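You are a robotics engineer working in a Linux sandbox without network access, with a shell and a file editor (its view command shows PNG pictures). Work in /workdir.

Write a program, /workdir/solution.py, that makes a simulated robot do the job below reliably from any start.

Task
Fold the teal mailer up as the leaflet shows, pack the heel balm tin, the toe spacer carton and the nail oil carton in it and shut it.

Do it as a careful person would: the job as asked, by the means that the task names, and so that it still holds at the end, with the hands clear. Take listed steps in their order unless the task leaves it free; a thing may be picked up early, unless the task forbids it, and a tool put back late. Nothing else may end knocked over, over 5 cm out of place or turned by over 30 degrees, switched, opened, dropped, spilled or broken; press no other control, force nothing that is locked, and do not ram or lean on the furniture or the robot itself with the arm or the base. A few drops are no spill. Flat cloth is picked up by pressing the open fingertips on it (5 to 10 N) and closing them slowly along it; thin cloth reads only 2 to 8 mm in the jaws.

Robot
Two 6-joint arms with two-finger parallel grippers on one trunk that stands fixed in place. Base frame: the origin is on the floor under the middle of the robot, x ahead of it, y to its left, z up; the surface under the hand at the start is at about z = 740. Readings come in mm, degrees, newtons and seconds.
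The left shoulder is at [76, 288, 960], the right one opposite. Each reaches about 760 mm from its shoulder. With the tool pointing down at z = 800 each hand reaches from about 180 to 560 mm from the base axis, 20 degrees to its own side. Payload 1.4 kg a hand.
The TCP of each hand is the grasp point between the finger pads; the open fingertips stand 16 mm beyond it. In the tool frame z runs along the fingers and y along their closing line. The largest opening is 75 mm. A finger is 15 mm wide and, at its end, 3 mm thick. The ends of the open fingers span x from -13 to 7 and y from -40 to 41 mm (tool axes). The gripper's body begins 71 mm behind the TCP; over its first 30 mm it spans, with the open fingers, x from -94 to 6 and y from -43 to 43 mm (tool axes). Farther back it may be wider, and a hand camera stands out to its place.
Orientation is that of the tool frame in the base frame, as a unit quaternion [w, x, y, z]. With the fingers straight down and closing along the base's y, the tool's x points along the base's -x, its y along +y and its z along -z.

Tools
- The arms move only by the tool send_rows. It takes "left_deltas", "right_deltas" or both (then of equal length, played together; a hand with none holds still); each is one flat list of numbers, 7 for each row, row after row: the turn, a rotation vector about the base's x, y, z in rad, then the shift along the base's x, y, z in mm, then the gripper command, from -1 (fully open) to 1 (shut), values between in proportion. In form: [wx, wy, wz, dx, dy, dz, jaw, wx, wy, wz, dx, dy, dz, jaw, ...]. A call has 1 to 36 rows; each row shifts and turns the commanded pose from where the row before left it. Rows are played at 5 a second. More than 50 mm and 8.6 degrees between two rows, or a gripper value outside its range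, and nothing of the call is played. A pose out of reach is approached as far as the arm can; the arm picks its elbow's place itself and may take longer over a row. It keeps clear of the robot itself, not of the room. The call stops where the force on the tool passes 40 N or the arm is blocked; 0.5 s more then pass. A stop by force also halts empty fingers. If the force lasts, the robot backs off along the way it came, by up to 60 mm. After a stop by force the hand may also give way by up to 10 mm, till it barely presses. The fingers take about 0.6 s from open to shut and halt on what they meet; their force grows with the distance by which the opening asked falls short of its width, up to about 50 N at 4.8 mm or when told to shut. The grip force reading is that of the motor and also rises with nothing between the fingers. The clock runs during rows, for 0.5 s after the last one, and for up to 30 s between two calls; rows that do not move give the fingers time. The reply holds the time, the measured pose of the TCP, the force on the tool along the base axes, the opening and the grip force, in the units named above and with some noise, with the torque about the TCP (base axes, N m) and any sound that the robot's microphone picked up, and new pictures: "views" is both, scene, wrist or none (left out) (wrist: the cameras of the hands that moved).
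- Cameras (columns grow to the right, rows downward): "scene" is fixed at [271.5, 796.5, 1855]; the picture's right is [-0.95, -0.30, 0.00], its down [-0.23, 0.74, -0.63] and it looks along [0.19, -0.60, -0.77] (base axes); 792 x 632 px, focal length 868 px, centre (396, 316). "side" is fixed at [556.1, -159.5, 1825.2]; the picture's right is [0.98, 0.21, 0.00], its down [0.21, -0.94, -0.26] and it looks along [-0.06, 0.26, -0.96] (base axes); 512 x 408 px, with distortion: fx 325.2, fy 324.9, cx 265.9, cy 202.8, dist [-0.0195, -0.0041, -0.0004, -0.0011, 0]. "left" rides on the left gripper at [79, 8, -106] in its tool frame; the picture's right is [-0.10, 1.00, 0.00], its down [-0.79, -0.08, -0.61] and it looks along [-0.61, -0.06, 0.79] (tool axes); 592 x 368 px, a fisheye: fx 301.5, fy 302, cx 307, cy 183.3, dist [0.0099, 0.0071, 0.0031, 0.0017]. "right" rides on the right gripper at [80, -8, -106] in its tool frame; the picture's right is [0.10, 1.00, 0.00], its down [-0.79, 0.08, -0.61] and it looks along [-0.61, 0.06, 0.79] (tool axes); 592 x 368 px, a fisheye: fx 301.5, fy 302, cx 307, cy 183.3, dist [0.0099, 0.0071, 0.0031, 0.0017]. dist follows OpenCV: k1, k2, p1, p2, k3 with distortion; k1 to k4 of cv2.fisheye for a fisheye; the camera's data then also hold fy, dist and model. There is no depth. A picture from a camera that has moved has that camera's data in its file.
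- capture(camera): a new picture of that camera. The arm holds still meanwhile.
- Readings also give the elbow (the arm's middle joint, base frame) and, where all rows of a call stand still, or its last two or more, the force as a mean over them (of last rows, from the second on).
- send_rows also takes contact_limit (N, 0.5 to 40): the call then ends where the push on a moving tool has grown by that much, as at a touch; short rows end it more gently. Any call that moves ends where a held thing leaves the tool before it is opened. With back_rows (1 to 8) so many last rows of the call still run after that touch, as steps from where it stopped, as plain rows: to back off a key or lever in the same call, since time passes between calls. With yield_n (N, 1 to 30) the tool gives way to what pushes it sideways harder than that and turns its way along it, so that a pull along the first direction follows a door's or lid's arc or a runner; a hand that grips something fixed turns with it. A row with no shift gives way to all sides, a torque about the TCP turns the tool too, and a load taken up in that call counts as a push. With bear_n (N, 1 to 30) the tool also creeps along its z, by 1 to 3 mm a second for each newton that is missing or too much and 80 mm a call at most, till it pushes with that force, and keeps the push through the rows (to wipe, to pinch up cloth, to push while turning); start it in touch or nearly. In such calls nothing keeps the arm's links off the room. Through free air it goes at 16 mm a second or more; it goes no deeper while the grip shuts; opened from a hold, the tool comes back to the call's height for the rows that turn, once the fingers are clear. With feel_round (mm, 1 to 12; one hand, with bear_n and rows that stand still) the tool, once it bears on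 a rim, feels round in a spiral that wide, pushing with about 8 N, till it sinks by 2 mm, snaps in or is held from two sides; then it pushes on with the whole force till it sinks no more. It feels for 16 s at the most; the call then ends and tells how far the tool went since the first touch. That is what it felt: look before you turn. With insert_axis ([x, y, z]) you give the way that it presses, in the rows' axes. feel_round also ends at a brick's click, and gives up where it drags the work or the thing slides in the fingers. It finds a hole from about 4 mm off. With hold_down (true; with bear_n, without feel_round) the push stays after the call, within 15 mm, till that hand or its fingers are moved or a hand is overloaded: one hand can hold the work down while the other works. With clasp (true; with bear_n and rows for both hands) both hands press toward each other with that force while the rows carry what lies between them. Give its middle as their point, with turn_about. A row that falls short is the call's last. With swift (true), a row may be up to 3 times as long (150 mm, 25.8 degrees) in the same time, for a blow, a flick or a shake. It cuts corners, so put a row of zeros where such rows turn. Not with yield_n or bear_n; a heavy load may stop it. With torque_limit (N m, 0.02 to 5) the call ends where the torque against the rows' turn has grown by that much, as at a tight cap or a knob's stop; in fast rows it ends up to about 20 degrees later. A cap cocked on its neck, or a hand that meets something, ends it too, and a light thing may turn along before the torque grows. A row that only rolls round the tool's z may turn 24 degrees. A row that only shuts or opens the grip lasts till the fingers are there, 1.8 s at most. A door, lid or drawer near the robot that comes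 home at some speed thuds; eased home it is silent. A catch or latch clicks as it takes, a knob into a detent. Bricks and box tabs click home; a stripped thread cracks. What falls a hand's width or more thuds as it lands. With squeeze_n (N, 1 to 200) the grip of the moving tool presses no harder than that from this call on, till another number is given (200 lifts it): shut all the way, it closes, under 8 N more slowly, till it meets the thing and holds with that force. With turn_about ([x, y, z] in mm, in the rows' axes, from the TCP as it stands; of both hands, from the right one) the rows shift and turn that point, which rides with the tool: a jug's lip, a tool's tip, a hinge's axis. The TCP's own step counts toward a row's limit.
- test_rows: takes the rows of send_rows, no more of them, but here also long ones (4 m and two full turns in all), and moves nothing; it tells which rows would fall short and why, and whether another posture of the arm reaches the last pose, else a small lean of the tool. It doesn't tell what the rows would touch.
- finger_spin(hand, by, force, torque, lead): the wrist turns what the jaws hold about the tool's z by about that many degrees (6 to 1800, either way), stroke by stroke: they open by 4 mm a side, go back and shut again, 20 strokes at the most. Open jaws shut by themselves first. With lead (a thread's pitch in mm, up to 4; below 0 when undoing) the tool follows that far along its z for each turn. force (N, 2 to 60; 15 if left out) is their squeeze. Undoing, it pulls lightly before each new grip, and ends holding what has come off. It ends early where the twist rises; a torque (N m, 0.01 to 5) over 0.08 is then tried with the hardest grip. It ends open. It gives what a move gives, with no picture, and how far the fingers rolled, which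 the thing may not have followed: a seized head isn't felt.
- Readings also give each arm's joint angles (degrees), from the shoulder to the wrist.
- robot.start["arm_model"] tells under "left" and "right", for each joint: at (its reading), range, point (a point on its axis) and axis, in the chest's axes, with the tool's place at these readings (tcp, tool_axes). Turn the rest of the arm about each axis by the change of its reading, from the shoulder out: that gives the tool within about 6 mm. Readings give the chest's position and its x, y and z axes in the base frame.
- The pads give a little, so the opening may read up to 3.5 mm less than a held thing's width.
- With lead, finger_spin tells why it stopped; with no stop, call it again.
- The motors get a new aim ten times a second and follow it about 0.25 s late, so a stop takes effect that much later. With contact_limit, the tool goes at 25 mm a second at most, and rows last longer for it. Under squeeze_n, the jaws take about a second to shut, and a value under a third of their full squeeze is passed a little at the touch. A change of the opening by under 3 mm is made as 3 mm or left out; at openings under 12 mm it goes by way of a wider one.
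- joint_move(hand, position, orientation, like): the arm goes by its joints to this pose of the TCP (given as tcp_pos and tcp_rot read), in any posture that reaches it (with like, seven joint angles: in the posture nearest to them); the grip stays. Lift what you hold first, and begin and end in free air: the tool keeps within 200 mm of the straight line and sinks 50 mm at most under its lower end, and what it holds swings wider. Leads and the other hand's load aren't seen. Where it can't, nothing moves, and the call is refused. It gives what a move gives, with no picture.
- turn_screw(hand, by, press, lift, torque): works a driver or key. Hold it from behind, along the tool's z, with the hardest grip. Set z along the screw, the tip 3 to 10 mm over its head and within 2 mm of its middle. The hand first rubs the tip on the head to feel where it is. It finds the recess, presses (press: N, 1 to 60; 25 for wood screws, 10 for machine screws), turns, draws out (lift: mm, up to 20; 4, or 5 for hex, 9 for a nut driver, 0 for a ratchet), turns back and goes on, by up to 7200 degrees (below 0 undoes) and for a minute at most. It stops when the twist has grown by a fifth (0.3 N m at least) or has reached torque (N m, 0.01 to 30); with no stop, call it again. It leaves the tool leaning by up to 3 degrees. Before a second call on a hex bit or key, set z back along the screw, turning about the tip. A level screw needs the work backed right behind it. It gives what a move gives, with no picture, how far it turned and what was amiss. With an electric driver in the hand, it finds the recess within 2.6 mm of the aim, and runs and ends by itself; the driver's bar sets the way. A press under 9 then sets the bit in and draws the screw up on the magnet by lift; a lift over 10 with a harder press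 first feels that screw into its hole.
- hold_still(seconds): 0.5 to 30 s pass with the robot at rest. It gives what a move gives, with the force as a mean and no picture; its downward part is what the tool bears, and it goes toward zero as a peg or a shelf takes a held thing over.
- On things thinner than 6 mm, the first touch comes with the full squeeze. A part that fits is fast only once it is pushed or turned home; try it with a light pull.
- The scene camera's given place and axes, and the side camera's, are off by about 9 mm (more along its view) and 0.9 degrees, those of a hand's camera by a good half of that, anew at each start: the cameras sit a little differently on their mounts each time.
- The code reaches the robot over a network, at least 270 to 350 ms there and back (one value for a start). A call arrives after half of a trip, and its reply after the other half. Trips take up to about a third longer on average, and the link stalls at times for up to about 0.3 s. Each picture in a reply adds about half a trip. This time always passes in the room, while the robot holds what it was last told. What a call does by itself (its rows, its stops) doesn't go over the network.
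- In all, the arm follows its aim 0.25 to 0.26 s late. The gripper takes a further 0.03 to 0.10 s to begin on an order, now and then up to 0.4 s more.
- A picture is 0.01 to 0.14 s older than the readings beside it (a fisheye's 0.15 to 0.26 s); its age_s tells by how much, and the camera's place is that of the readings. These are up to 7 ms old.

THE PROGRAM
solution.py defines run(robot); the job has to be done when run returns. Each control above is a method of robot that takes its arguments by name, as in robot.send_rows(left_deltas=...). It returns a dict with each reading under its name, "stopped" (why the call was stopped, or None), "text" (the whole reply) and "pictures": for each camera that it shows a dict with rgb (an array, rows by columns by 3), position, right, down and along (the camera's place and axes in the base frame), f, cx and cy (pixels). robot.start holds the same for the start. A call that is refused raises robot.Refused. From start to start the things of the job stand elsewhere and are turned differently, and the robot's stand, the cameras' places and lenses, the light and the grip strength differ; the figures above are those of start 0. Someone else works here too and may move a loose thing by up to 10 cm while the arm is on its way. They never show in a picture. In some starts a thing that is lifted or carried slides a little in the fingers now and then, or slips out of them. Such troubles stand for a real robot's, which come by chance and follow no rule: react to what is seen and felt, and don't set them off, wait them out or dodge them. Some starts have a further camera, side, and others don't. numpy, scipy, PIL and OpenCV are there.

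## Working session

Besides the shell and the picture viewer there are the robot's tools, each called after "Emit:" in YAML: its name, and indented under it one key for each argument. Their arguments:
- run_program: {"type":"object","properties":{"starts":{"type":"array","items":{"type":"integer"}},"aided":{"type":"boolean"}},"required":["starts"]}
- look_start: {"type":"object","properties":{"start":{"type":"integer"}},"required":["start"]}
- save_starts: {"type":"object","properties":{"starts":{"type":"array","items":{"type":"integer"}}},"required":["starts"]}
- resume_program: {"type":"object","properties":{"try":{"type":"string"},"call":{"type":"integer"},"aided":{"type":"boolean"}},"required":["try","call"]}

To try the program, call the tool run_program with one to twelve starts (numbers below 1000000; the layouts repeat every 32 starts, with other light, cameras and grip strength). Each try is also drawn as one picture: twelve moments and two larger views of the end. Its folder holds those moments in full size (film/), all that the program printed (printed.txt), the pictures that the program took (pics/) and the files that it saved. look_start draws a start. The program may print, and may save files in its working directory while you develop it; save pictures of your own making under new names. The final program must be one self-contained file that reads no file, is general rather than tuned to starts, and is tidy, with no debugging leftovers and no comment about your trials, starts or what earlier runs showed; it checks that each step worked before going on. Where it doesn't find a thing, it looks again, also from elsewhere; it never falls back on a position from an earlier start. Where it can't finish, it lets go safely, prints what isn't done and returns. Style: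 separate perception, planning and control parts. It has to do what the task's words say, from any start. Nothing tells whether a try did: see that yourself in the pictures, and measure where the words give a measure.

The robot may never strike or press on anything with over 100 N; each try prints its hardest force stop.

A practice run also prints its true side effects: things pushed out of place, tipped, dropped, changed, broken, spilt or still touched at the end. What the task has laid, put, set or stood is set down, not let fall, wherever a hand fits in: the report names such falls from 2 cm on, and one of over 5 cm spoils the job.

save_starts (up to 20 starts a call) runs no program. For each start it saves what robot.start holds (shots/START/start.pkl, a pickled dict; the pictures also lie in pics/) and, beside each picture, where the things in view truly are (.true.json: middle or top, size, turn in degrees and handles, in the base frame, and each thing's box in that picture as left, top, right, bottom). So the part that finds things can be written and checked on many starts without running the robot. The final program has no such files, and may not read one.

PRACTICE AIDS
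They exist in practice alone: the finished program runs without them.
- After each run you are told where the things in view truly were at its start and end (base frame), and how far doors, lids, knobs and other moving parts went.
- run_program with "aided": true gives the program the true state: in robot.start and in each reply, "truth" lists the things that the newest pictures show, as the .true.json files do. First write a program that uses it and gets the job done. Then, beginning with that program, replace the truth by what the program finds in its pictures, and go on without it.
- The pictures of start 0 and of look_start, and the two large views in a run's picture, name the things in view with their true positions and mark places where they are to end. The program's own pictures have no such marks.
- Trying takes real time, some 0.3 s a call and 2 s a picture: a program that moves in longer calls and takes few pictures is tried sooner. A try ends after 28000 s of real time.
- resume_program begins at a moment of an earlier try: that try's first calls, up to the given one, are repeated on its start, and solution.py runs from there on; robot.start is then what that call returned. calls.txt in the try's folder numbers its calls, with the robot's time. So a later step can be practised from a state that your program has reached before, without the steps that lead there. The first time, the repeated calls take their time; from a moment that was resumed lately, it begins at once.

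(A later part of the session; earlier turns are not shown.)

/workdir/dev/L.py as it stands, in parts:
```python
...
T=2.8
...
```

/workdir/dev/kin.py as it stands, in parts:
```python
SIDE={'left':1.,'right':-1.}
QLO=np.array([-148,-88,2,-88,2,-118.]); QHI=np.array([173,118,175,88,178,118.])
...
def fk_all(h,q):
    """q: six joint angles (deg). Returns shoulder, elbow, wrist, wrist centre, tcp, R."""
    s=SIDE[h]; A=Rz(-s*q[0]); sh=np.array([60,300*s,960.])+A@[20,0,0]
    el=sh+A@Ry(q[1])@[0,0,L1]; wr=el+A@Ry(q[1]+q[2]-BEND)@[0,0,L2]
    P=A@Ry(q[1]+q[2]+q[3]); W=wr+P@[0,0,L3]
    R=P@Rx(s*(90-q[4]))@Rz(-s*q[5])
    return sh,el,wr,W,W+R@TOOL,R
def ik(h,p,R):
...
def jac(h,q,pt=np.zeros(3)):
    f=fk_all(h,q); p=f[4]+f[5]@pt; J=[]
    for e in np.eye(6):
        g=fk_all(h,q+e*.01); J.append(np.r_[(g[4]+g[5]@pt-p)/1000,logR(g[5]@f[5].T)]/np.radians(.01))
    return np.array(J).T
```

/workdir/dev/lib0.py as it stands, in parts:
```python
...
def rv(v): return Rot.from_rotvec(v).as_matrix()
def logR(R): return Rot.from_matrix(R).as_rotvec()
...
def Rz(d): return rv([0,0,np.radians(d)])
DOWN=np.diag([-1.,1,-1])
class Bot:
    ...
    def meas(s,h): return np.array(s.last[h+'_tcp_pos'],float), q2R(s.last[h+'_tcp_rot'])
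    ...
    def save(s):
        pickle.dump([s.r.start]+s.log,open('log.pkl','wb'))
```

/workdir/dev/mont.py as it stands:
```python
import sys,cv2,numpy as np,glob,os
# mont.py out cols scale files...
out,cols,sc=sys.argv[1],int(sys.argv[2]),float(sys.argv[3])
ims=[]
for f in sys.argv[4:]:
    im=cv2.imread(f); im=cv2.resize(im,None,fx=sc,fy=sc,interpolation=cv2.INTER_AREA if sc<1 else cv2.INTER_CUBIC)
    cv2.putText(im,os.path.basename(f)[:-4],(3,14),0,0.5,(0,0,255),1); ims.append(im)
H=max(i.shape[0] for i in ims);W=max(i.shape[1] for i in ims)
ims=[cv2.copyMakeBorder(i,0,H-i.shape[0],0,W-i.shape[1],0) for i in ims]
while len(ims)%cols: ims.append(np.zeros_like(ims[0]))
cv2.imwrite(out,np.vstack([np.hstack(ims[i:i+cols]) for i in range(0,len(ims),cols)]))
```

```bash
cd /workdir; cat > dev/ctl0.py <<'E'
OFF={'left':np.array([0.3,-1.1,1.9,-2.5,0.5,2.5]),'right':np.array([0.9,1.5,-2.,1.6,2.6,-3.7])}
TIP=np.array([0,0,16.])
KJ=np.array([1.1,1.1,1.3,.3,.2,.18]); DB=np.array([.3,.65,.45,.3,.4,.4])
def frame(z,x):
    z=np.array(z,float);z/=np.linalg.norm(z);x=np.array(x,float);x-=z*(x@z);x/=np.linalg.norm(x);return np.c_[x,np.cross(z,x),z]
def lean(az,tilt,roll):
    """tool z leans by tilt toward azimuth az; tool x (camera side) toward azimuth roll when upright"""
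    return rv(np.radians(tilt)*np.array([np.sin(np.radians(az)),-np.cos(np.radians(az)),0]))@Rz(roll+180)@DOWN
class W(dict):
    def __init__(s,p=None,R=None,**k): dict.__init__(s,{a:b for a,b in dict(p=p,R=R,**k).items() if b is not None})
class B2(Bot):
    """poses are of a tool point, in the mailer frame (z=0: table)"""
    KEYS=('cmd','jaw','tgt','MR','Mp','ff','F','pt')
    def __init__(s,robot,M=(356.8,34.1,13.8),state=None):
        Bot.__init__(s,robot); s.setM(*M); s.states={}; s.calls=0
        s.ff={h:np.zeros(6) for h in SIDE}; s.F={h:np.zeros(3) for h in SIDE}; s.pt={h:TIP for h in SIDE}
        s.tgt={h:s.true(h) for h in SIDE}
        if state:
            for k,v in zip(s.KEYS,pickle.load(open(f'/workdir/runs/{state[0]}/states.pkl','rb'))[state[1]]): setattr(s,k,v)
            s.calls=state[1]
    def setM(s,x,y,a):
        MR,Mp=Rz(a),np.array([x,y,740.])
        if hasattr(s,'tgt'):
            for h in SIDE: s.tgt[h]=((s.Mp+s.MR@s.tgt[h][0]-Mp)@MR,MR.T@s.MR@s.tgt[h][1]); s.F[h]=MR.T@s.MR@s.F[h]
        s.MR,s.Mp=MR,Mp
    def use(s,h,pt):
        p,R=s.tgt[h]; s.tgt[h]=(p+R@(np.array(pt,float)-s.pt[h]),R); s.pt[h]=np.array(pt,float)
    def true(s,h):
        p,R=s.meas(h); f=fk_all(h,ik(h,p,R)[0]+OFF[h]); return (f[4]+f[5]@s.pt[h]-s.Mp)@s.MR, s.MR.T@f[5]
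    def toq(s,h,p,R):
        R=s.MR@R; q,m=ik(h,s.Mp+s.MR@np.array(p,float)-R@s.pt[h],R)
        q=q-OFF[h]; m=min(m,(q-QLO).min(),(QHI-q).min())
        if m<2: print('LIMIT',h,p,q,m)
        return q
    def note(s):
        s.calls+=1; s.log.append(s.last); s.states[s.calls]=pickle.loads(pickle.dumps([getattr(s,k) for k in s.KEYS])); pickle.dump(s.states,open('states.pkl','wb'))
    def row(s,h,q,F):
        qc=q+s.ff[h]+(jac(h,q,s.pt[h])[:3].T@(s.MR@F))/KJ
        f=fk_all(h,qc); c=(f[4],f[5]); r=[*logR(c[1]@s.cmd[h][1].T),*(c[0]-s.cmd[h][0]),s.jaw[h]]; s.cmd[h]=c; return r
    def path(s,h,pts,step=25,ang=5,still=0,views='none',tag='',fric=1,**kw):
        rows=[]; pts=[pts] if isinstance(pts,dict) else pts
        for t in pts:
            p0,R0=s.tgt[h]; p1=np.array(t.get('p',p0),float); R1=t.get('R',R0); F0=s.F[h]; F1=np.array(t.get('F',F0),float)
            j0=s.jaw[h]; j1=t.get('j',j0)
            w=logR(R1@R0.T); n=max(t.get('n',1),int(np.ceil(np.linalg.norm(p1-p0)/t.get('step',step))),int(np.ceil(np.degrees(np.linalg.norm(w))/ang)),int(np.ceil(np.linalg.norm(F1-F0)/3)))
            q0=s.toq(h,p0,R0)
            for k in range(1,n+1):
                q=s.toq(h,p0+(p1-p0)*k/n,rv(w*k/n)@R0); s.jaw[h]=j0+(j1-j0)*k/n
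                s.ff[h]=np.clip(s.ff[h]+3*(q-q0),-DB,DB)*fric; q0=q
                rows.append(s.row(h,q,F0+(F1-F0)*k/n))
            s.tgt[h]=(p1,R1); s.F[h]=F1
        rows+=[[0]*6+[s.jaw[h]]]*still
        return s.send(h,rows,views,tag,**kw)
    def send(s,h,rows,views='none',tag='',**kw):
        for i in range(0,len(rows),36):
            s.last=s.r.send_rows(**{h+'_deltas':[float(x) for r in rows[i:i+36] for x in r]},views=views if i+36>=len(rows) else 'none',**kw)
            extra=[l for l in s.last['text'].split('\n') if not l.startswith(('left_','right_','chest','time_s','left joints','right joints'))]
            if s.last['stopped'] or any('reach' in l for l in extra):
                s.cmd[h]=s.meas(h); s.tgt[h]=s.true(h); s.F[h]=np.zeros(3); s.note(); break
            s.note()
        s.say(h,tag,extra); return s.last
    def settle(s,h,tol=.8,n=3):
        for i in range(n):
            if np.linalg.norm(s.true(h)[0]-s.tgt[h][0])<tol: break
            q=s.toq(h,*s.tgt[h]); e=q-ik(h,*s.meas(h))[0]
            s.ff[h]=np.where(abs(e)<.06,s.ff[h]*.5,np.where(e*s.ff[h]>0.3*DB*abs(e),s.ff[h]+e*.8,np.sign(e)*DB))
            s.send(h,[s.row(h,q,s.F[h])],tag='settle')
    def say(s,h,tag='',extra=''):
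        p,R=s.true(h); L=s.last
        print(s.calls,tag,h[0],'at',p,'err',p-s.tgt[h][0],np.degrees(logR(R@s.tgt[h][1].T)),'F',np.array(L[h+'_force'])@s.MR,'w',L[h+'_width'],extra or '')
        if L.get('truth') and L.get('pictures'): s.tr(L)
    def tr(s,L):
        o=[]
        for t in L['truth']:
            if t['name']=='teal mailer': o.append(f"M {t['centre']} {t['yaw']+90} {t['tilt']}")
            if abs(t.get('now',0))>0.6: o.append(f"{t['name'][12:]}={t['now']:.0f}")
        print('      ',', '.join(o))
    def cap(s,c):
        r=s.r.capture(camera=c); last=s.last; s.last=r; s.note(); s.last=last; s.tr(r); return r
    def wait(s,t,h='left'):
        s.last=s.r.hold_still(seconds=t); s.note(); s.say(h,'wait')
    def sync(s,c='scene'):
        for t in s.cap(c)['truth']:
            if t['name']=='teal mailer': s.setM(t['centre'][0],t['centre'][1],t['yaw']+90)
E
cat > dev/e5.py <<'E'
def run(robot):
    b=B2(robot)
    R=lean(0,20,90)
    b.use('left',[0,39*np.sign(-R[0,1]),16])
    b.path('left',W([-110,60,100],R))
    RR=lean(130,25,180)
    RR=lean(180,20,180)
    b.path('right',W([30,-10,30],lean(90,30,180),j=1),still=1)
    b.path('right',[W([30,-10,3],step=6),W(F=[0,0,-12])],still=1)
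    b.path('left',[W([-130,25,15]),W([-130,25,6],step=3)])
    b.settle('left')
    b.path('left',[W([-130,25,0],step=2),W(F=[0,0,-3])],views='wrist')
    b.path('left',W([-124,25,0],F=[3,0,-1],n=4))
    b.path('left',W(F=[5,0,0],n=3),views='wrist')
    for z in (4,8,14,24): b.path('left',W([-61.5-np.sqrt(63**2-z*z),25,z],step=2),views='wrist')
    b.save()
E
cat dev/lib0.py dev/kin.py dev/ctl0.py dev/e5.py > solution.py
cat > last.sh <<'E'
cd /workdir; D=$(ls -d runs/* | tail -1); echo $D; cat $D/printed.txt
E
```

```text
(no output)
```

Emit:
run_program:
  starts: [0]
  aided: true

```text
start 0: the program ran to its end; ended at 28 s after 14 calls; force stops 0; side effects: parcel is still touched; picture: runs/008_start0/film.png
truly, at the start (base frame, mm): teal mailer middle [357.0, 34.0, 741.0], turned -76.0 degrees; heel balm tin middle [579.0, -226.0, 756.0], turned 132.0 degrees; teal mailer inside top [360.0, 35.0, 743.0], turned -76.0 degrees; toe spacer carton middle [524.0, -285.0, 756.0], turned 137.0 degrees; nail oil carton middle [473.0, -340.0, 757.0], turned 142.0 degrees; teal mailer front wall middle [266.0, 12.0, 741.0], turned to 0.0 degrees (shut 90.0, open 0.0); teal mailer left outer wall middle [325.0, 165.0, 741.0], turned to 0.0 degrees (shut 90.0, open 0.0); teal mailer left front ear middle [237.0, 136.0, 741.0], turned to -0.0 degrees (shut 90.0, open 0.0); teal mailer back wall middle [447.0, 56.0, 741.0], turned to -0.0 degrees (shut 90.0, open 0.0); teal mailer left wall top middle [316.0, 199.0, 741.0], turned to 0.0 degrees (shut 90.0, open 0.0); teal mailer left back ear middle [415.0, 180.0, 741.0], turned to 0.0 degrees (shut 90.0, open 0.0); teal mailer left inner wall middle [308.0, 232.0, 741.0], turned to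 0.0 degrees (shut 90.0, open 0.0); teal mailer right outer wall middle [389.0, -97.0, 741.0], turned to 0.0 degrees (shut 90.0, open 0.0); teal mailer right front ear middle [298.0, -111.0, 741.0], turned to -0.0 degrees (shut 90.0, open 0.0); teal mailer right inner wall middle [405.0, -164.0, 741.0], turned to 0.0 degrees (shut 90.0, open 0.0); teal mailer right back ear middle [476.0, -68.0, 741.0], turned to 0.0 degrees (shut 90.0, open 0.0)
truly, at the end (base frame, mm): teal mailer middle [357.0, 34.0, 741.0], turned -76.0 degrees; heel balm tin middle [579.0, -226.0, 756.0], turned 132.0 degrees; teal mailer inside top [361.0, 35.0, 743.0], turned -76.0 degrees; toe spacer carton middle [524.0, -285.0, 756.0], turned 137.0 degrees; nail oil carton middle [473.0, -340.0, 757.0], turned 142.0 degrees; teal mailer front wall middle [267.0, 12.0, 742.0], turned to 0.7 degrees (shut 90.0, open 0.0); teal mailer back wall middle [447.0, 56.0, 741.0], turned to 0.0 degrees (shut 90.0, open 0.0); teal mailer left front ear middle [237.0, 136.0, 742.0], turned to -0.0 degrees (shut 90.0, open 0.0); teal mailer right outer wall middle [389.0, -97.0, 741.0], turned to 0.0 degrees (shut 90.0, open 0.0); teal mailer right back ear middle [476.0, -68.0, 741.0], turned to 0.0 degrees (shut 90.0, open 0.0); teal mailer left outer wall middle [325.0, 165.0, 741.0], turned to 0.0 degrees (shut 90.0, open 0.0); teal mailer right wall top middle [397.0, -131.0, 742.0], turned to -0.0 degrees (shut 90.0, open 0.0); teal mailer lid middle [536.0, 78.0, 741.0], turned to -0.0 degrees (shut 90.0, open 0.0); teal mailer left back ear middle [416.0, 180.0, 741.0], turned to 0.0 degrees (shut 90.0, open 0.0); teal mailer right front ear middle [298.0, -111.0, 742.0], turned to -0.0 degrees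 (shut 90.0, open 0.0); teal mailer left wall top middle [317.0, 199.0, 742.0], turned to -0.0 degrees (shut 90.0, open 0.0)
truly, parts that move: teal mailer front wall turns from 90 (shut) to 0 (open) degrees: 0 at the start, 0 to 2.6 on the way, 0.7 at the end; teal mailer left outer wall turns from 90 (shut) to 0 (open) degrees: 0 at the start, 0 to 0 on the way, 0 at the end; teal mailer left front ear turns from 90 (shut) to 0 (open) degrees: -0 at the start, -0 to -0 on the way, -0 at the end; teal mailer back wall turns from 90 (shut) to 0 (open) degrees: -0 at the start, -0 to -0 on the way, 0 at the end; teal mailer left wall top turns from 90 (shut) to 0 (open) degrees: 0 at the start, 0 to 0 on the way, -0 at the end; teal mailer left back ear turns from 90 (shut) to 0 (open) degrees: 0 at the start, 0 to 0 on the way, 0 at the end; teal mailer left inner wall turns from 90 (shut) to 0 (open) degrees: 0 at the start, 0 to 0 on the way, 0 at the end; teal mailer right outer wall turns from 90 (shut) to 0 (open) degrees: 0 at the start, 0 to 0 on the way, 0 at the end
1  l at [-111.4   61.4   99.7] err [-1.4  1.4 -0.3] [0.2 0.  0. ] F [ 0.9 -3.3  0. ] w 75.0 
2  r at [30.2 -8.7 31.9] err [0.2 1.3 1.9] [-0.3 -0.2 -0.1] F [-2.2 -1.1  0.6] w 0.0 
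3  r at [ 27.8 -10.8  -1.1] err [-2.2 -0.8 -4.1] [-0.6  0.5 -0.2] F [-0.7 -1.7 14.3] w 0.0 
4  l at [-131.    25.7    4.9] err [-1.   0.7 -1.1] [ 0.  -0.1  0.3] F [0.2 0.3 1.2] w 75.0 
5 settle l at [-129.9   27.3    5.7] err [ 0.1  2.3 -0.3] [ 0.4  0.4 -0.2] F [-1.   1.6 -1.5] w 75.0 
6 settle l at [-130.2   21.9    6.5] err [-0.2 -3.1  0.5] [-0.6 -0.3  0.3] F [ 0.5 -0.4 -0.9] w 75.0 
7 settle l at [-130.8   27.     4.8] err [-0.8  2.  -1.2] [ 0.2  0.5 -0.2] F [ 0.3 -0.6  0.8] w 75.0 
8  l at [-131.4   28.     3.4] err [-1.4  3.   3.4] [ 0.5  0.4 -0.2] F [-0.6  0.8  9.2] w 74.8 
       M [357.0, 34.0, 741.0] 14.0 0
9  l at [-125.    27.7    3.6] err [-1.   2.7  3.6] [ 0.9  0.8 -0.2] F [-5.5  3.6  6.3] w 75.0 
10  l at [-122.2   27.3    3.8] err [1.8 2.3 3.8] [ 0.6  0.5 -0.1] F [-4.7 -0.5  2.9] w 75.0 
       M [357.0, 34.0, 741.0] 14.0 0
11  l at [-122.2   27.     4.3] err [2.1 2.  0.3] [ 0.6  0.5 -0.1] F [-4.4 -1.3 -0.6] w 75.0 
       M [357.0, 34.0, 741.0] 14.0 0
12  l at [-121.9   27.1    7. ] err [ 2.1  2.1 -1. ] [ 0.6  0.5 -0.1] F [-4.5  0.6 -1.1] w 75.0 
       M [357.0, 34.0, 741.0] 14.0 0, front wall=3
13  l at [-103.3   27.1   17.7] err [19.6  2.1  3.7] [ 0.6 -3.4  0.9] F [-1.1  1.2 -0.2] w 75.0 
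       M [357.0, 34.0, 741.0] 14.0 0, front wall=1
14  l at [-98.9  25.   27.8] err [20.8 -0.   3.8] [ 0.  -3.6  0.6] F [-0.2 -2.  -2.9] w 75.0 
       M [357.0, 34.0, 741.0] 14.0 0, front wall=1
```

```bash
cd /workdir; python3 dev/mont.py v/a.png 3 1 $(ls runs/008_start0/pics/*left.png | tail -6); python3 - <<'E'
import cv2,glob,numpy as np
ims=[cv2.resize((255*(cv2.imread(f)[110:230,330:480]/255.)**.7).astype(np.uint8),None,fx=4,fy=4,interpolation=cv2.INTER_CUBIC) for f in sorted(glob.glob('/workdir/runs/008_start0/pics/*left.png'))[-6:]]
a=cv2.imread('/workdir/v/a.png')[:368]
b=np.vstack([np.hstack(ims[:3]),np.hstack(ims[3:])])
cv2.imwrite('/workdir/v/a.png',np.vstack([a,b[:,:a.shape[1]]]))
E
```

```text
(no output)
```

View /workdir/v/a.png

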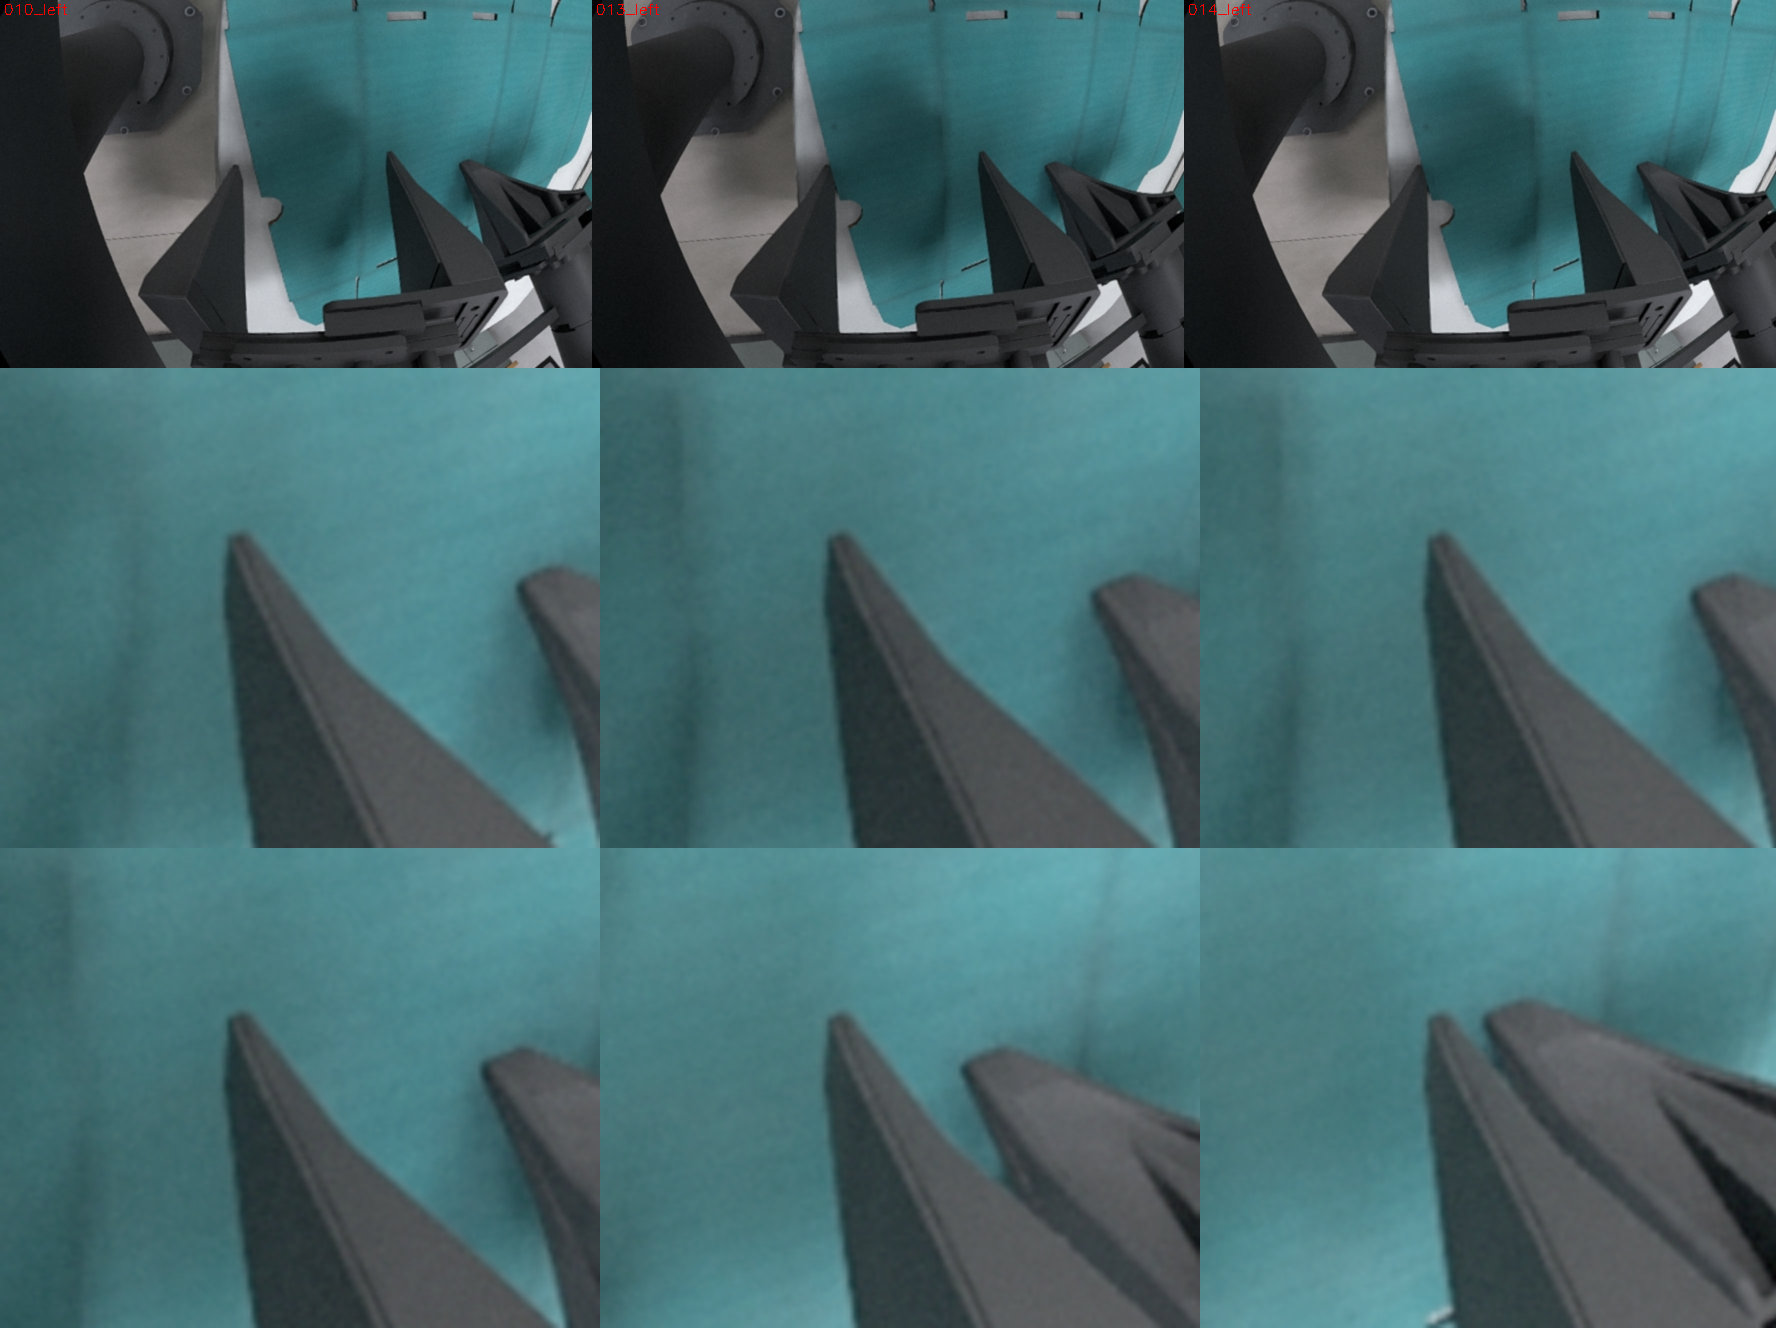

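```bash
cd /workdir && ls -la . dev runs && wc -l dev/*.py && cat dev/lib0.py dev/kin.py dev/ctl0.py dev/e5.py
```

```text
.:
total 52
drwxr-xr-x  8 agent agent 4096 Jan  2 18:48 .
drwxr-xr-x 22 root  root  4096 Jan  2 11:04 ..
drwxr-xr-x  2 agent agent 4096 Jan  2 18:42 dev
-rw-r--r--  1 agent agent   70 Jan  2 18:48 last.sh
drwxr-xr-x  2 agent agent 4096 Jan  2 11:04 pics
drwxr-xr-x  8 agent agent 4096 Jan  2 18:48 runs
drwxr-xr-x 34 agent agent 4096 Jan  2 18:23 shots
-rw-r--r--  1 agent agent 9502 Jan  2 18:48 solution.py
drwxr-xr-x  3 agent agent 4096 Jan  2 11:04 start0
-rw-r--r--  1 agent agent  629 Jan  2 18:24 tab.py
drwxr-xr-x  2 agent agent 4096 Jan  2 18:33 v

dev:
total 76
drwxr-xr-x 2 agent agent 4096 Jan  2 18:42 .
drwxr-xr-x 8 agent agent 4096 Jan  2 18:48 ..
-rw-r--r-- 1 agent agent 9651 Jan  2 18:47 L.py
-rw-r--r-- 1 agent agent 1832 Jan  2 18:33 cam.py
-rw-r--r-- 1 agent agent 5129 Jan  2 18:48 ctl0.py
-rw-r--r-- 1 agent agent 1659 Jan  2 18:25 e1.py
-rw-r--r-- 1 agent agent 1232 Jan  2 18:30 e2.py
-rw-r--r-- 1 agent agent  777 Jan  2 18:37 e3.py
-rw-r--r-- 1 agent agent 1174 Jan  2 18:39 e4.py
-rw-r--r-- 1 agent agent  672 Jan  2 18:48 e5.py
-rw-r--r-- 1 agent agent 1864 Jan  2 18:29 geo.py
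-rw-r--r-- 1 agent agent 1568 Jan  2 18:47 kin.py
-rw-r--r-- 1 agent agent 2133 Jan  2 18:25 lib0.py
-rw-r--r-- 1 agent agent 4118 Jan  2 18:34 model0.py
-rw-r--r-- 1 agent agent  637 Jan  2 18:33 mont.py

runs:
total 32
drwxr-xr-x 8 agent agent 4096 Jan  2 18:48 .
drwxr-xr-x 8 agent agent 4096 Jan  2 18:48 ..
drwxr-xr-x 4 agent agent 4096 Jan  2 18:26 003_start0
drwxr-xr-x 4 agent agent 4096 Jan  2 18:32 004_start0
drwxr-xr-x 4 agent agent 4096 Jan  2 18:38 005_start0
drwxr-xr-x 4 agent agent 4096 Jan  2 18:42 006_start0
drwxr-xr-x 4 agent agent 4096 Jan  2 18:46 007_start0
drwxr-xr-x 4 agent agent 4096 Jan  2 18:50 008_start0
  169 dev/L.py
   30 dev/cam.py
   84 dev/ctl0.py
   24 dev/e1.py
   20 dev/e2.py
   17 dev/e3.py
   20 dev/e4.py
   16 dev/e5.py
   32 dev/geo.py
   31 dev/kin.py
   43 dev/lib0.py
   65 dev/model0.py
   11 dev/mont.py
  562 total
import numpy as np, cv2, pickle, json
from scipy.spatial.transform import Rotation as Rot
np.set_printoptions(precision=1, suppress=True, linewidth=200)
def q2R(q): return Rot.from_quat([q[1],q[2],q[3],q[0]]).as_matrix()
def R2q(R):
    q=Rot.from_matrix(R).as_quat(); return [q[3],q[0],q[1],q[2]]
def rv(v): return Rot.from_rotvec(v).as_matrix()
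def logR(R): return Rot.from_matrix(R).as_rotvec()
def Rx(d): return rv([np.radians(d),0,0])
def Ry(d): return rv([0,np.radians(d),0])
def Rz(d): return rv([0,0,np.radians(d)])
DOWN=np.diag([-1.,1,-1])
class Bot:
    def __init__(s,robot):
        s.r=robot; s.last=robot.start; s.n=0; s.log=[]
        s.cmd={h:s.meas(h) for h in ('left','right')}
        s.jaw={h:1-2*s.last[h+'_width']/75 for h in ('left','right')}
    def meas(s,h): return np.array(s.last[h+'_tcp_pos'],float), q2R(s.last[h+'_tcp_rot'])
    def show(s,tag=''):
        L=s.last
        print(tag,'t',L['time_s'],'stop',L['stopped'])
        for h in ('left','right'):
            if h+'_tcp_pos' not in L: continue
            p,R=s.meas(h)
            print('   ',h,p,'err',p-s.cmd[h][0],np.degrees(logR(R@s.cmd[h][1].T)),'F',L[h+'_force'],'w',L[h+'_width'],'q',L[h+'_joint angles'])
    def go(s,left=None,right=None,step=30,ang=7,still=0,views='none',**kw):
        T={h:t for h,t in (('left',left),('right',right)) if t is not None}
        n=1
        for h,t in T.items():
            n=max(n,int(np.ceil(np.linalg.norm(np.array(t[0])-s.cmd[h][0])/step)),int(np.ceil(np.degrees(np.linalg.norm(logR(t[1]@s.cmd[h][1].T)))/ang)))
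        a={}
        for h,t in T.items():
            if len(t)>2: s.jaw[h]=t[2]
            row=list(logR(t[1]@s.cmd[h][1].T)/n)+list((np.array(t[0])-s.cmd[h][0])/n)+[float(np.clip(s.jaw[h],-1,1))]
            a[h+'_deltas']=[float(x) for x in row*n+([0]*6+[row[6]])*still]
            s.cmd[h]=(np.array(t[0],float),t[1])
        s.last=s.r.send_rows(views=views,**a,**kw)
        s.log.append(s.last)
        return s.last
    def cap(s,c):
        r=s.r.capture(camera=c); s.log.append(r); return r
    def save(s):
        pickle.dump([s.r.start]+s.log,open('log.pkl','wb'))
SIDE={'left':1.,'right':-1.}
QLO=np.array([-148,-88,2,-88,2,-118.]); QHI=np.array([173,118,175,88,178,118.])
L1,L2,L3,BEND,TOOL=264.0,252.3,73.9,13.76,np.array([44.,0,166.3])
def fk_all(h,q):
    """q: six joint angles (deg). Returns shoulder, elbow, wrist, wrist centre, tcp, R."""
    s=SIDE[h]; A=Rz(-s*q[0]); sh=np.array([60,300*s,960.])+A@[20,0,0]
    el=sh+A@Ry(q[1])@[0,0,L1]; wr=el+A@Ry(q[1]+q[2]-BEND)@[0,0,L2]
    P=A@Ry(q[1]+q[2]+q[3]); W=wr+P@[0,0,L3]
    R=P@Rx(s*(90-q[4]))@Rz(-s*q[5])
    return sh,el,wr,W,W+R@TOOL,R
def ik(h,p,R):
    s=SIDE[h]; W=np.asarray(p,float)-R@TOOL; d=W-[60,300*s,960.]
    a=np.degrees(np.arctan2(d[1],d[0])); M=Rz(-a)@R
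    pit=np.degrees(np.arctan2(M[0,2],M[2,2]))
    if pit<-30: pit+=360
    yaw=np.degrees(np.arcsin(np.clip(-M[1,2],-1,1)))
    N=Rx(-yaw)@Ry(-pit)@M; roll=np.degrees(np.arctan2(N[1,0],N[0,0]))
    r=np.hypot(d[0],d[1])-20-L3*np.sin(np.radians(pit)); z=d[2]-L3*np.cos(np.radians(pit))
    D=np.hypot(r,z); c=(D*D-L1*L1-L2*L2)/(2*L1*L2)
    e=np.degrees(np.arccos(np.clip(c,-1,1)))
    q2=np.degrees(np.arctan2(r,z)-np.arctan2(L2*np.sin(np.radians(e)),L1+L2*np.cos(np.radians(e))))
    q=np.array([-s*a,q2,e+BEND,pit-q2-e-BEND,90-s*yaw,-s*roll])
    m=min((q-QLO).min(),(QHI-q).min(),(L1+L2-D)*0.5)
    return q,m
def q6(r,h):
    q=r[h+'_joint angles']; return np.array(q[:2]+q[3:])
def jac(h,q,pt=np.zeros(3)):
    f=fk_all(h,q); p=f[4]+f[5]@pt; J=[]
    for e in np.eye(6):
        g=fk_all(h,q+e*.01); J.append(np.r_[(g[4]+g[5]@pt-p)/1000,logR(g[5]@f[5].T)]/np.radians(.01))
    return np.array(J).T
OFF={'left':np.array([0.3,-1.1,1.9,-2.5,0.5,2.5]),'right':np.array([0.9,1.5,-2.,1.6,2.6,-3.7])}
TIP=np.array([0,0,16.])
KJ=np.array([1.1,1.1,1.3,.3,.2,.18]); DB=np.array([.3,.65,.45,.3,.4,.4])
def frame(z,x):
    z=np.array(z,float);z/=np.linalg.norm(z);x=np.array(x,float);x-=z*(x@z);x/=np.linalg.norm(x);return np.c_[x,np.cross(z,x),z]
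def lean(az,tilt,roll):
    """tool z leans by tilt toward azimuth az; tool x (camera side) toward azimuth roll when upright"""
    return rv(np.radians(tilt)*np.array([np.sin(np.radians(az)),-np.cos(np.radians(az)),0]))@Rz(roll+180)@DOWN
class W(dict):
    def __init__(s,p=None,R=None,**k): dict.__init__(s,{a:b for a,b in dict(p=p,R=R,**k).items() if b is not None})
class B2(Bot):
    """poses are of a tool point, in the mailer frame (z=0: table)"""
    KEYS=('cmd','jaw','tgt','MR','Mp','ff','F','pt')
    def __init__(s,robot,M=(356.8,34.1,13.8),state=None):
        Bot.__init__(s,robot); s.setM(*M); s.states={}; s.calls=0
        s.ff={h:np.zeros(6) for h in SIDE}; s.F={h:np.zeros(3) for h in SIDE}; s.pt={h:TIP for h in SIDE}
        s.tgt={h:s.true(h) for h in SIDE}
        if state:
            for k,v in zip(s.KEYS,pickle.load(open(f'/workdir/runs/{state[0]}/states.pkl','rb'))[state[1]]): setattr(s,k,v)
            s.calls=state[1]
    def setM(s,x,y,a):
        MR,Mp=Rz(a),np.array([x,y,740.])
        if hasattr(s,'tgt'):
            for h in SIDE: s.tgt[h]=((s.Mp+s.MR@s.tgt[h][0]-Mp)@MR,MR.T@s.MR@s.tgt[h][1]); s.F[h]=MR.T@s.MR@s.F[h]
        s.MR,s.Mp=MR,Mp
    def use(s,h,pt):
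        p,R=s.tgt[h]; s.tgt[h]=(p+R@(np.array(pt,float)-s.pt[h]),R); s.pt[h]=np.array(pt,float)
    def true(s,h):
        p,R=s.meas(h); f=fk_all(h,ik(h,p,R)[0]+OFF[h]); return (f[4]+f[5]@s.pt[h]-s.Mp)@s.MR, s.MR.T@f[5]
    def toq(s,h,p,R):
        R=s.MR@R; q,m=ik(h,s.Mp+s.MR@np.array(p,float)-R@s.pt[h],R)
        q=q-OFF[h]; m=min(m,(q-QLO).min(),(QHI-q).min())
        if m<2: print('LIMIT',h,p,q,m)
        return q
    def note(s):
        s.calls+=1; s.log.append(s.last); s.states[s.calls]=pickle.loads(pickle.dumps([getattr(s,k) for k in s.KEYS])); pickle.dump(s.states,open('states.pkl','wb'))
    def row(s,h,q,F):
        qc=q+s.ff[h]+(jac(h,q,s.pt[h])[:3].T@(s.MR@F))/KJ
        f=fk_all(h,qc); c=(f[4],f[5]); r=[*logR(c[1]@s.cmd[h][1].T),*(c[0]-s.cmd[h][0]),s.jaw[h]]; s.cmd[h]=c; return r
    def path(s,h,pts,step=25,ang=5,still=0,views='none',tag='',fric=1,**kw):
        rows=[]; pts=[pts] if isinstance(pts,dict) else pts
        for t in pts:
            p0,R0=s.tgt[h]; p1=np.array(t.get('p',p0),float); R1=t.get('R',R0); F0=s.F[h]; F1=np.array(t.get('F',F0),float)
            j0=s.jaw[h]; j1=t.get('j',j0)
            w=logR(R1@R0.T); n=max(t.get('n',1),int(np.ceil(np.linalg.norm(p1-p0)/t.get('step',step))),int(np.ceil(np.degrees(np.linalg.norm(w))/ang)),int(np.ceil(np.linalg.norm(F1-F0)/3)))
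            q0=s.toq(h,p0,R0)
            for k in range(1,n+1):
                q=s.toq(h,p0+(p1-p0)*k/n,rv(w*k/n)@R0); s.jaw[h]=j0+(j1-j0)*k/n
                s.ff[h]=np.clip(s.ff[h]+3*(q-q0),-DB,DB)*fric; q0=q
                rows.append(s.row(h,q,F0+(F1-F0)*k/n))
            s.tgt[h]=(p1,R1); s.F[h]=F1
        rows+=[[0]*6+[s.jaw[h]]]*still
        return s.send(h,rows,views,tag,**kw)
    def send(s,h,rows,views='none',tag='',**kw):
        for i in range(0,len(rows),36):
            s.last=s.r.send_rows(**{h+'_deltas':[float(x) for r in rows[i:i+36] for x in r]},views=views if i+36>=len(rows) else 'none',**kw)
            extra=[l for l in s.last['text'].split('\n') if not l.startswith(('left_','right_','chest','time_s','left joints','right joints'))]
            if s.last['stopped'] or any('reach' in l for l in extra):
                s.cmd[h]=s.meas(h); s.tgt[h]=s.true(h); s.F[h]=np.zeros(3); s.note(); break
            s.note()
        s.say(h,tag,extra); return s.last
    def settle(s,h,tol=.8,n=3):
        for i in range(n):
            if np.linalg.norm(s.true(h)[0]-s.tgt[h][0])<tol: break
            q=s.toq(h,*s.tgt[h]); e=q-ik(h,*s.meas(h))[0]
            s.ff[h]=np.where(abs(e)<.06,s.ff[h]*.5,np.where(e*s.ff[h]>0.3*DB*abs(e),s.ff[h]+e*.8,np.sign(e)*DB))
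            s.send(h,[s.row(h,q,s.F[h])],tag='settle')
    def say(s,h,tag='',extra=''):
        p,R=s.true(h); L=s.last
        print(s.calls,tag,h[0],'at',p,'err',p-s.tgt[h][0],np.degrees(logR(R@s.tgt[h][1].T)),'F',np.array(L[h+'_force'])@s.MR,'w',L[h+'_width'],extra or '')
        if L.get('truth') and L.get('pictures'): s.tr(L)
    def tr(s,L):
        o=[]
        for t in L['truth']:
            if t['name']=='teal mailer': o.append(f"M {t['centre']} {t['yaw']+90} {t['tilt']}")
            if abs(t.get('now',0))>0.6: o.append(f"{t['name'][12:]}={t['now']:.0f}")
        print('      ',', '.join(o))
    def cap(s,c):
        r=s.r.capture(camera=c); last=s.last; s.last=r; s.note(); s.last=last; s.tr(r); return r
    def wait(s,t,h='left'):
        s.last=s.r.hold_still(seconds=t); s.note(); s.say(h,'wait')
    def sync(s,c='scene'):
        for t in s.cap(c)['truth']:
            if t['name']=='teal mailer': s.setM(t['centre'][0],t['centre'][1],t['yaw']+90)
def run(robot):
    b=B2(robot)
    R=lean(0,20,90)
    b.use('left',[0,39*np.sign(-R[0,1]),16])
    b.path('left',W([-110,60,100],R))
    RR=lean(130,25,180)
    RR=lean(180,20,180)
    b.path('right',W([30,-10,30],lean(90,30,180),j=1),still=1)
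    b.path('right',[W([30,-10,3],step=6),W(F=[0,0,-12])],still=1)
    b.path('left',[W([-130,25,15]),W([-130,25,6],step=3)])
    b.settle('left')
    b.path('left',[W([-130,25,0],step=2),W(F=[0,0,-3])],views='wrist')
    b.path('left',W([-124,25,0],F=[3,0,-1],n=4))
    b.path('left',W(F=[5,0,0],n=3),views='wrist')
    for z in (4,8,14,24): b.path('left',W([-61.5-np.sqrt(63**2-z*z),25,z],step=2),views='wrist')
    b.save()
```

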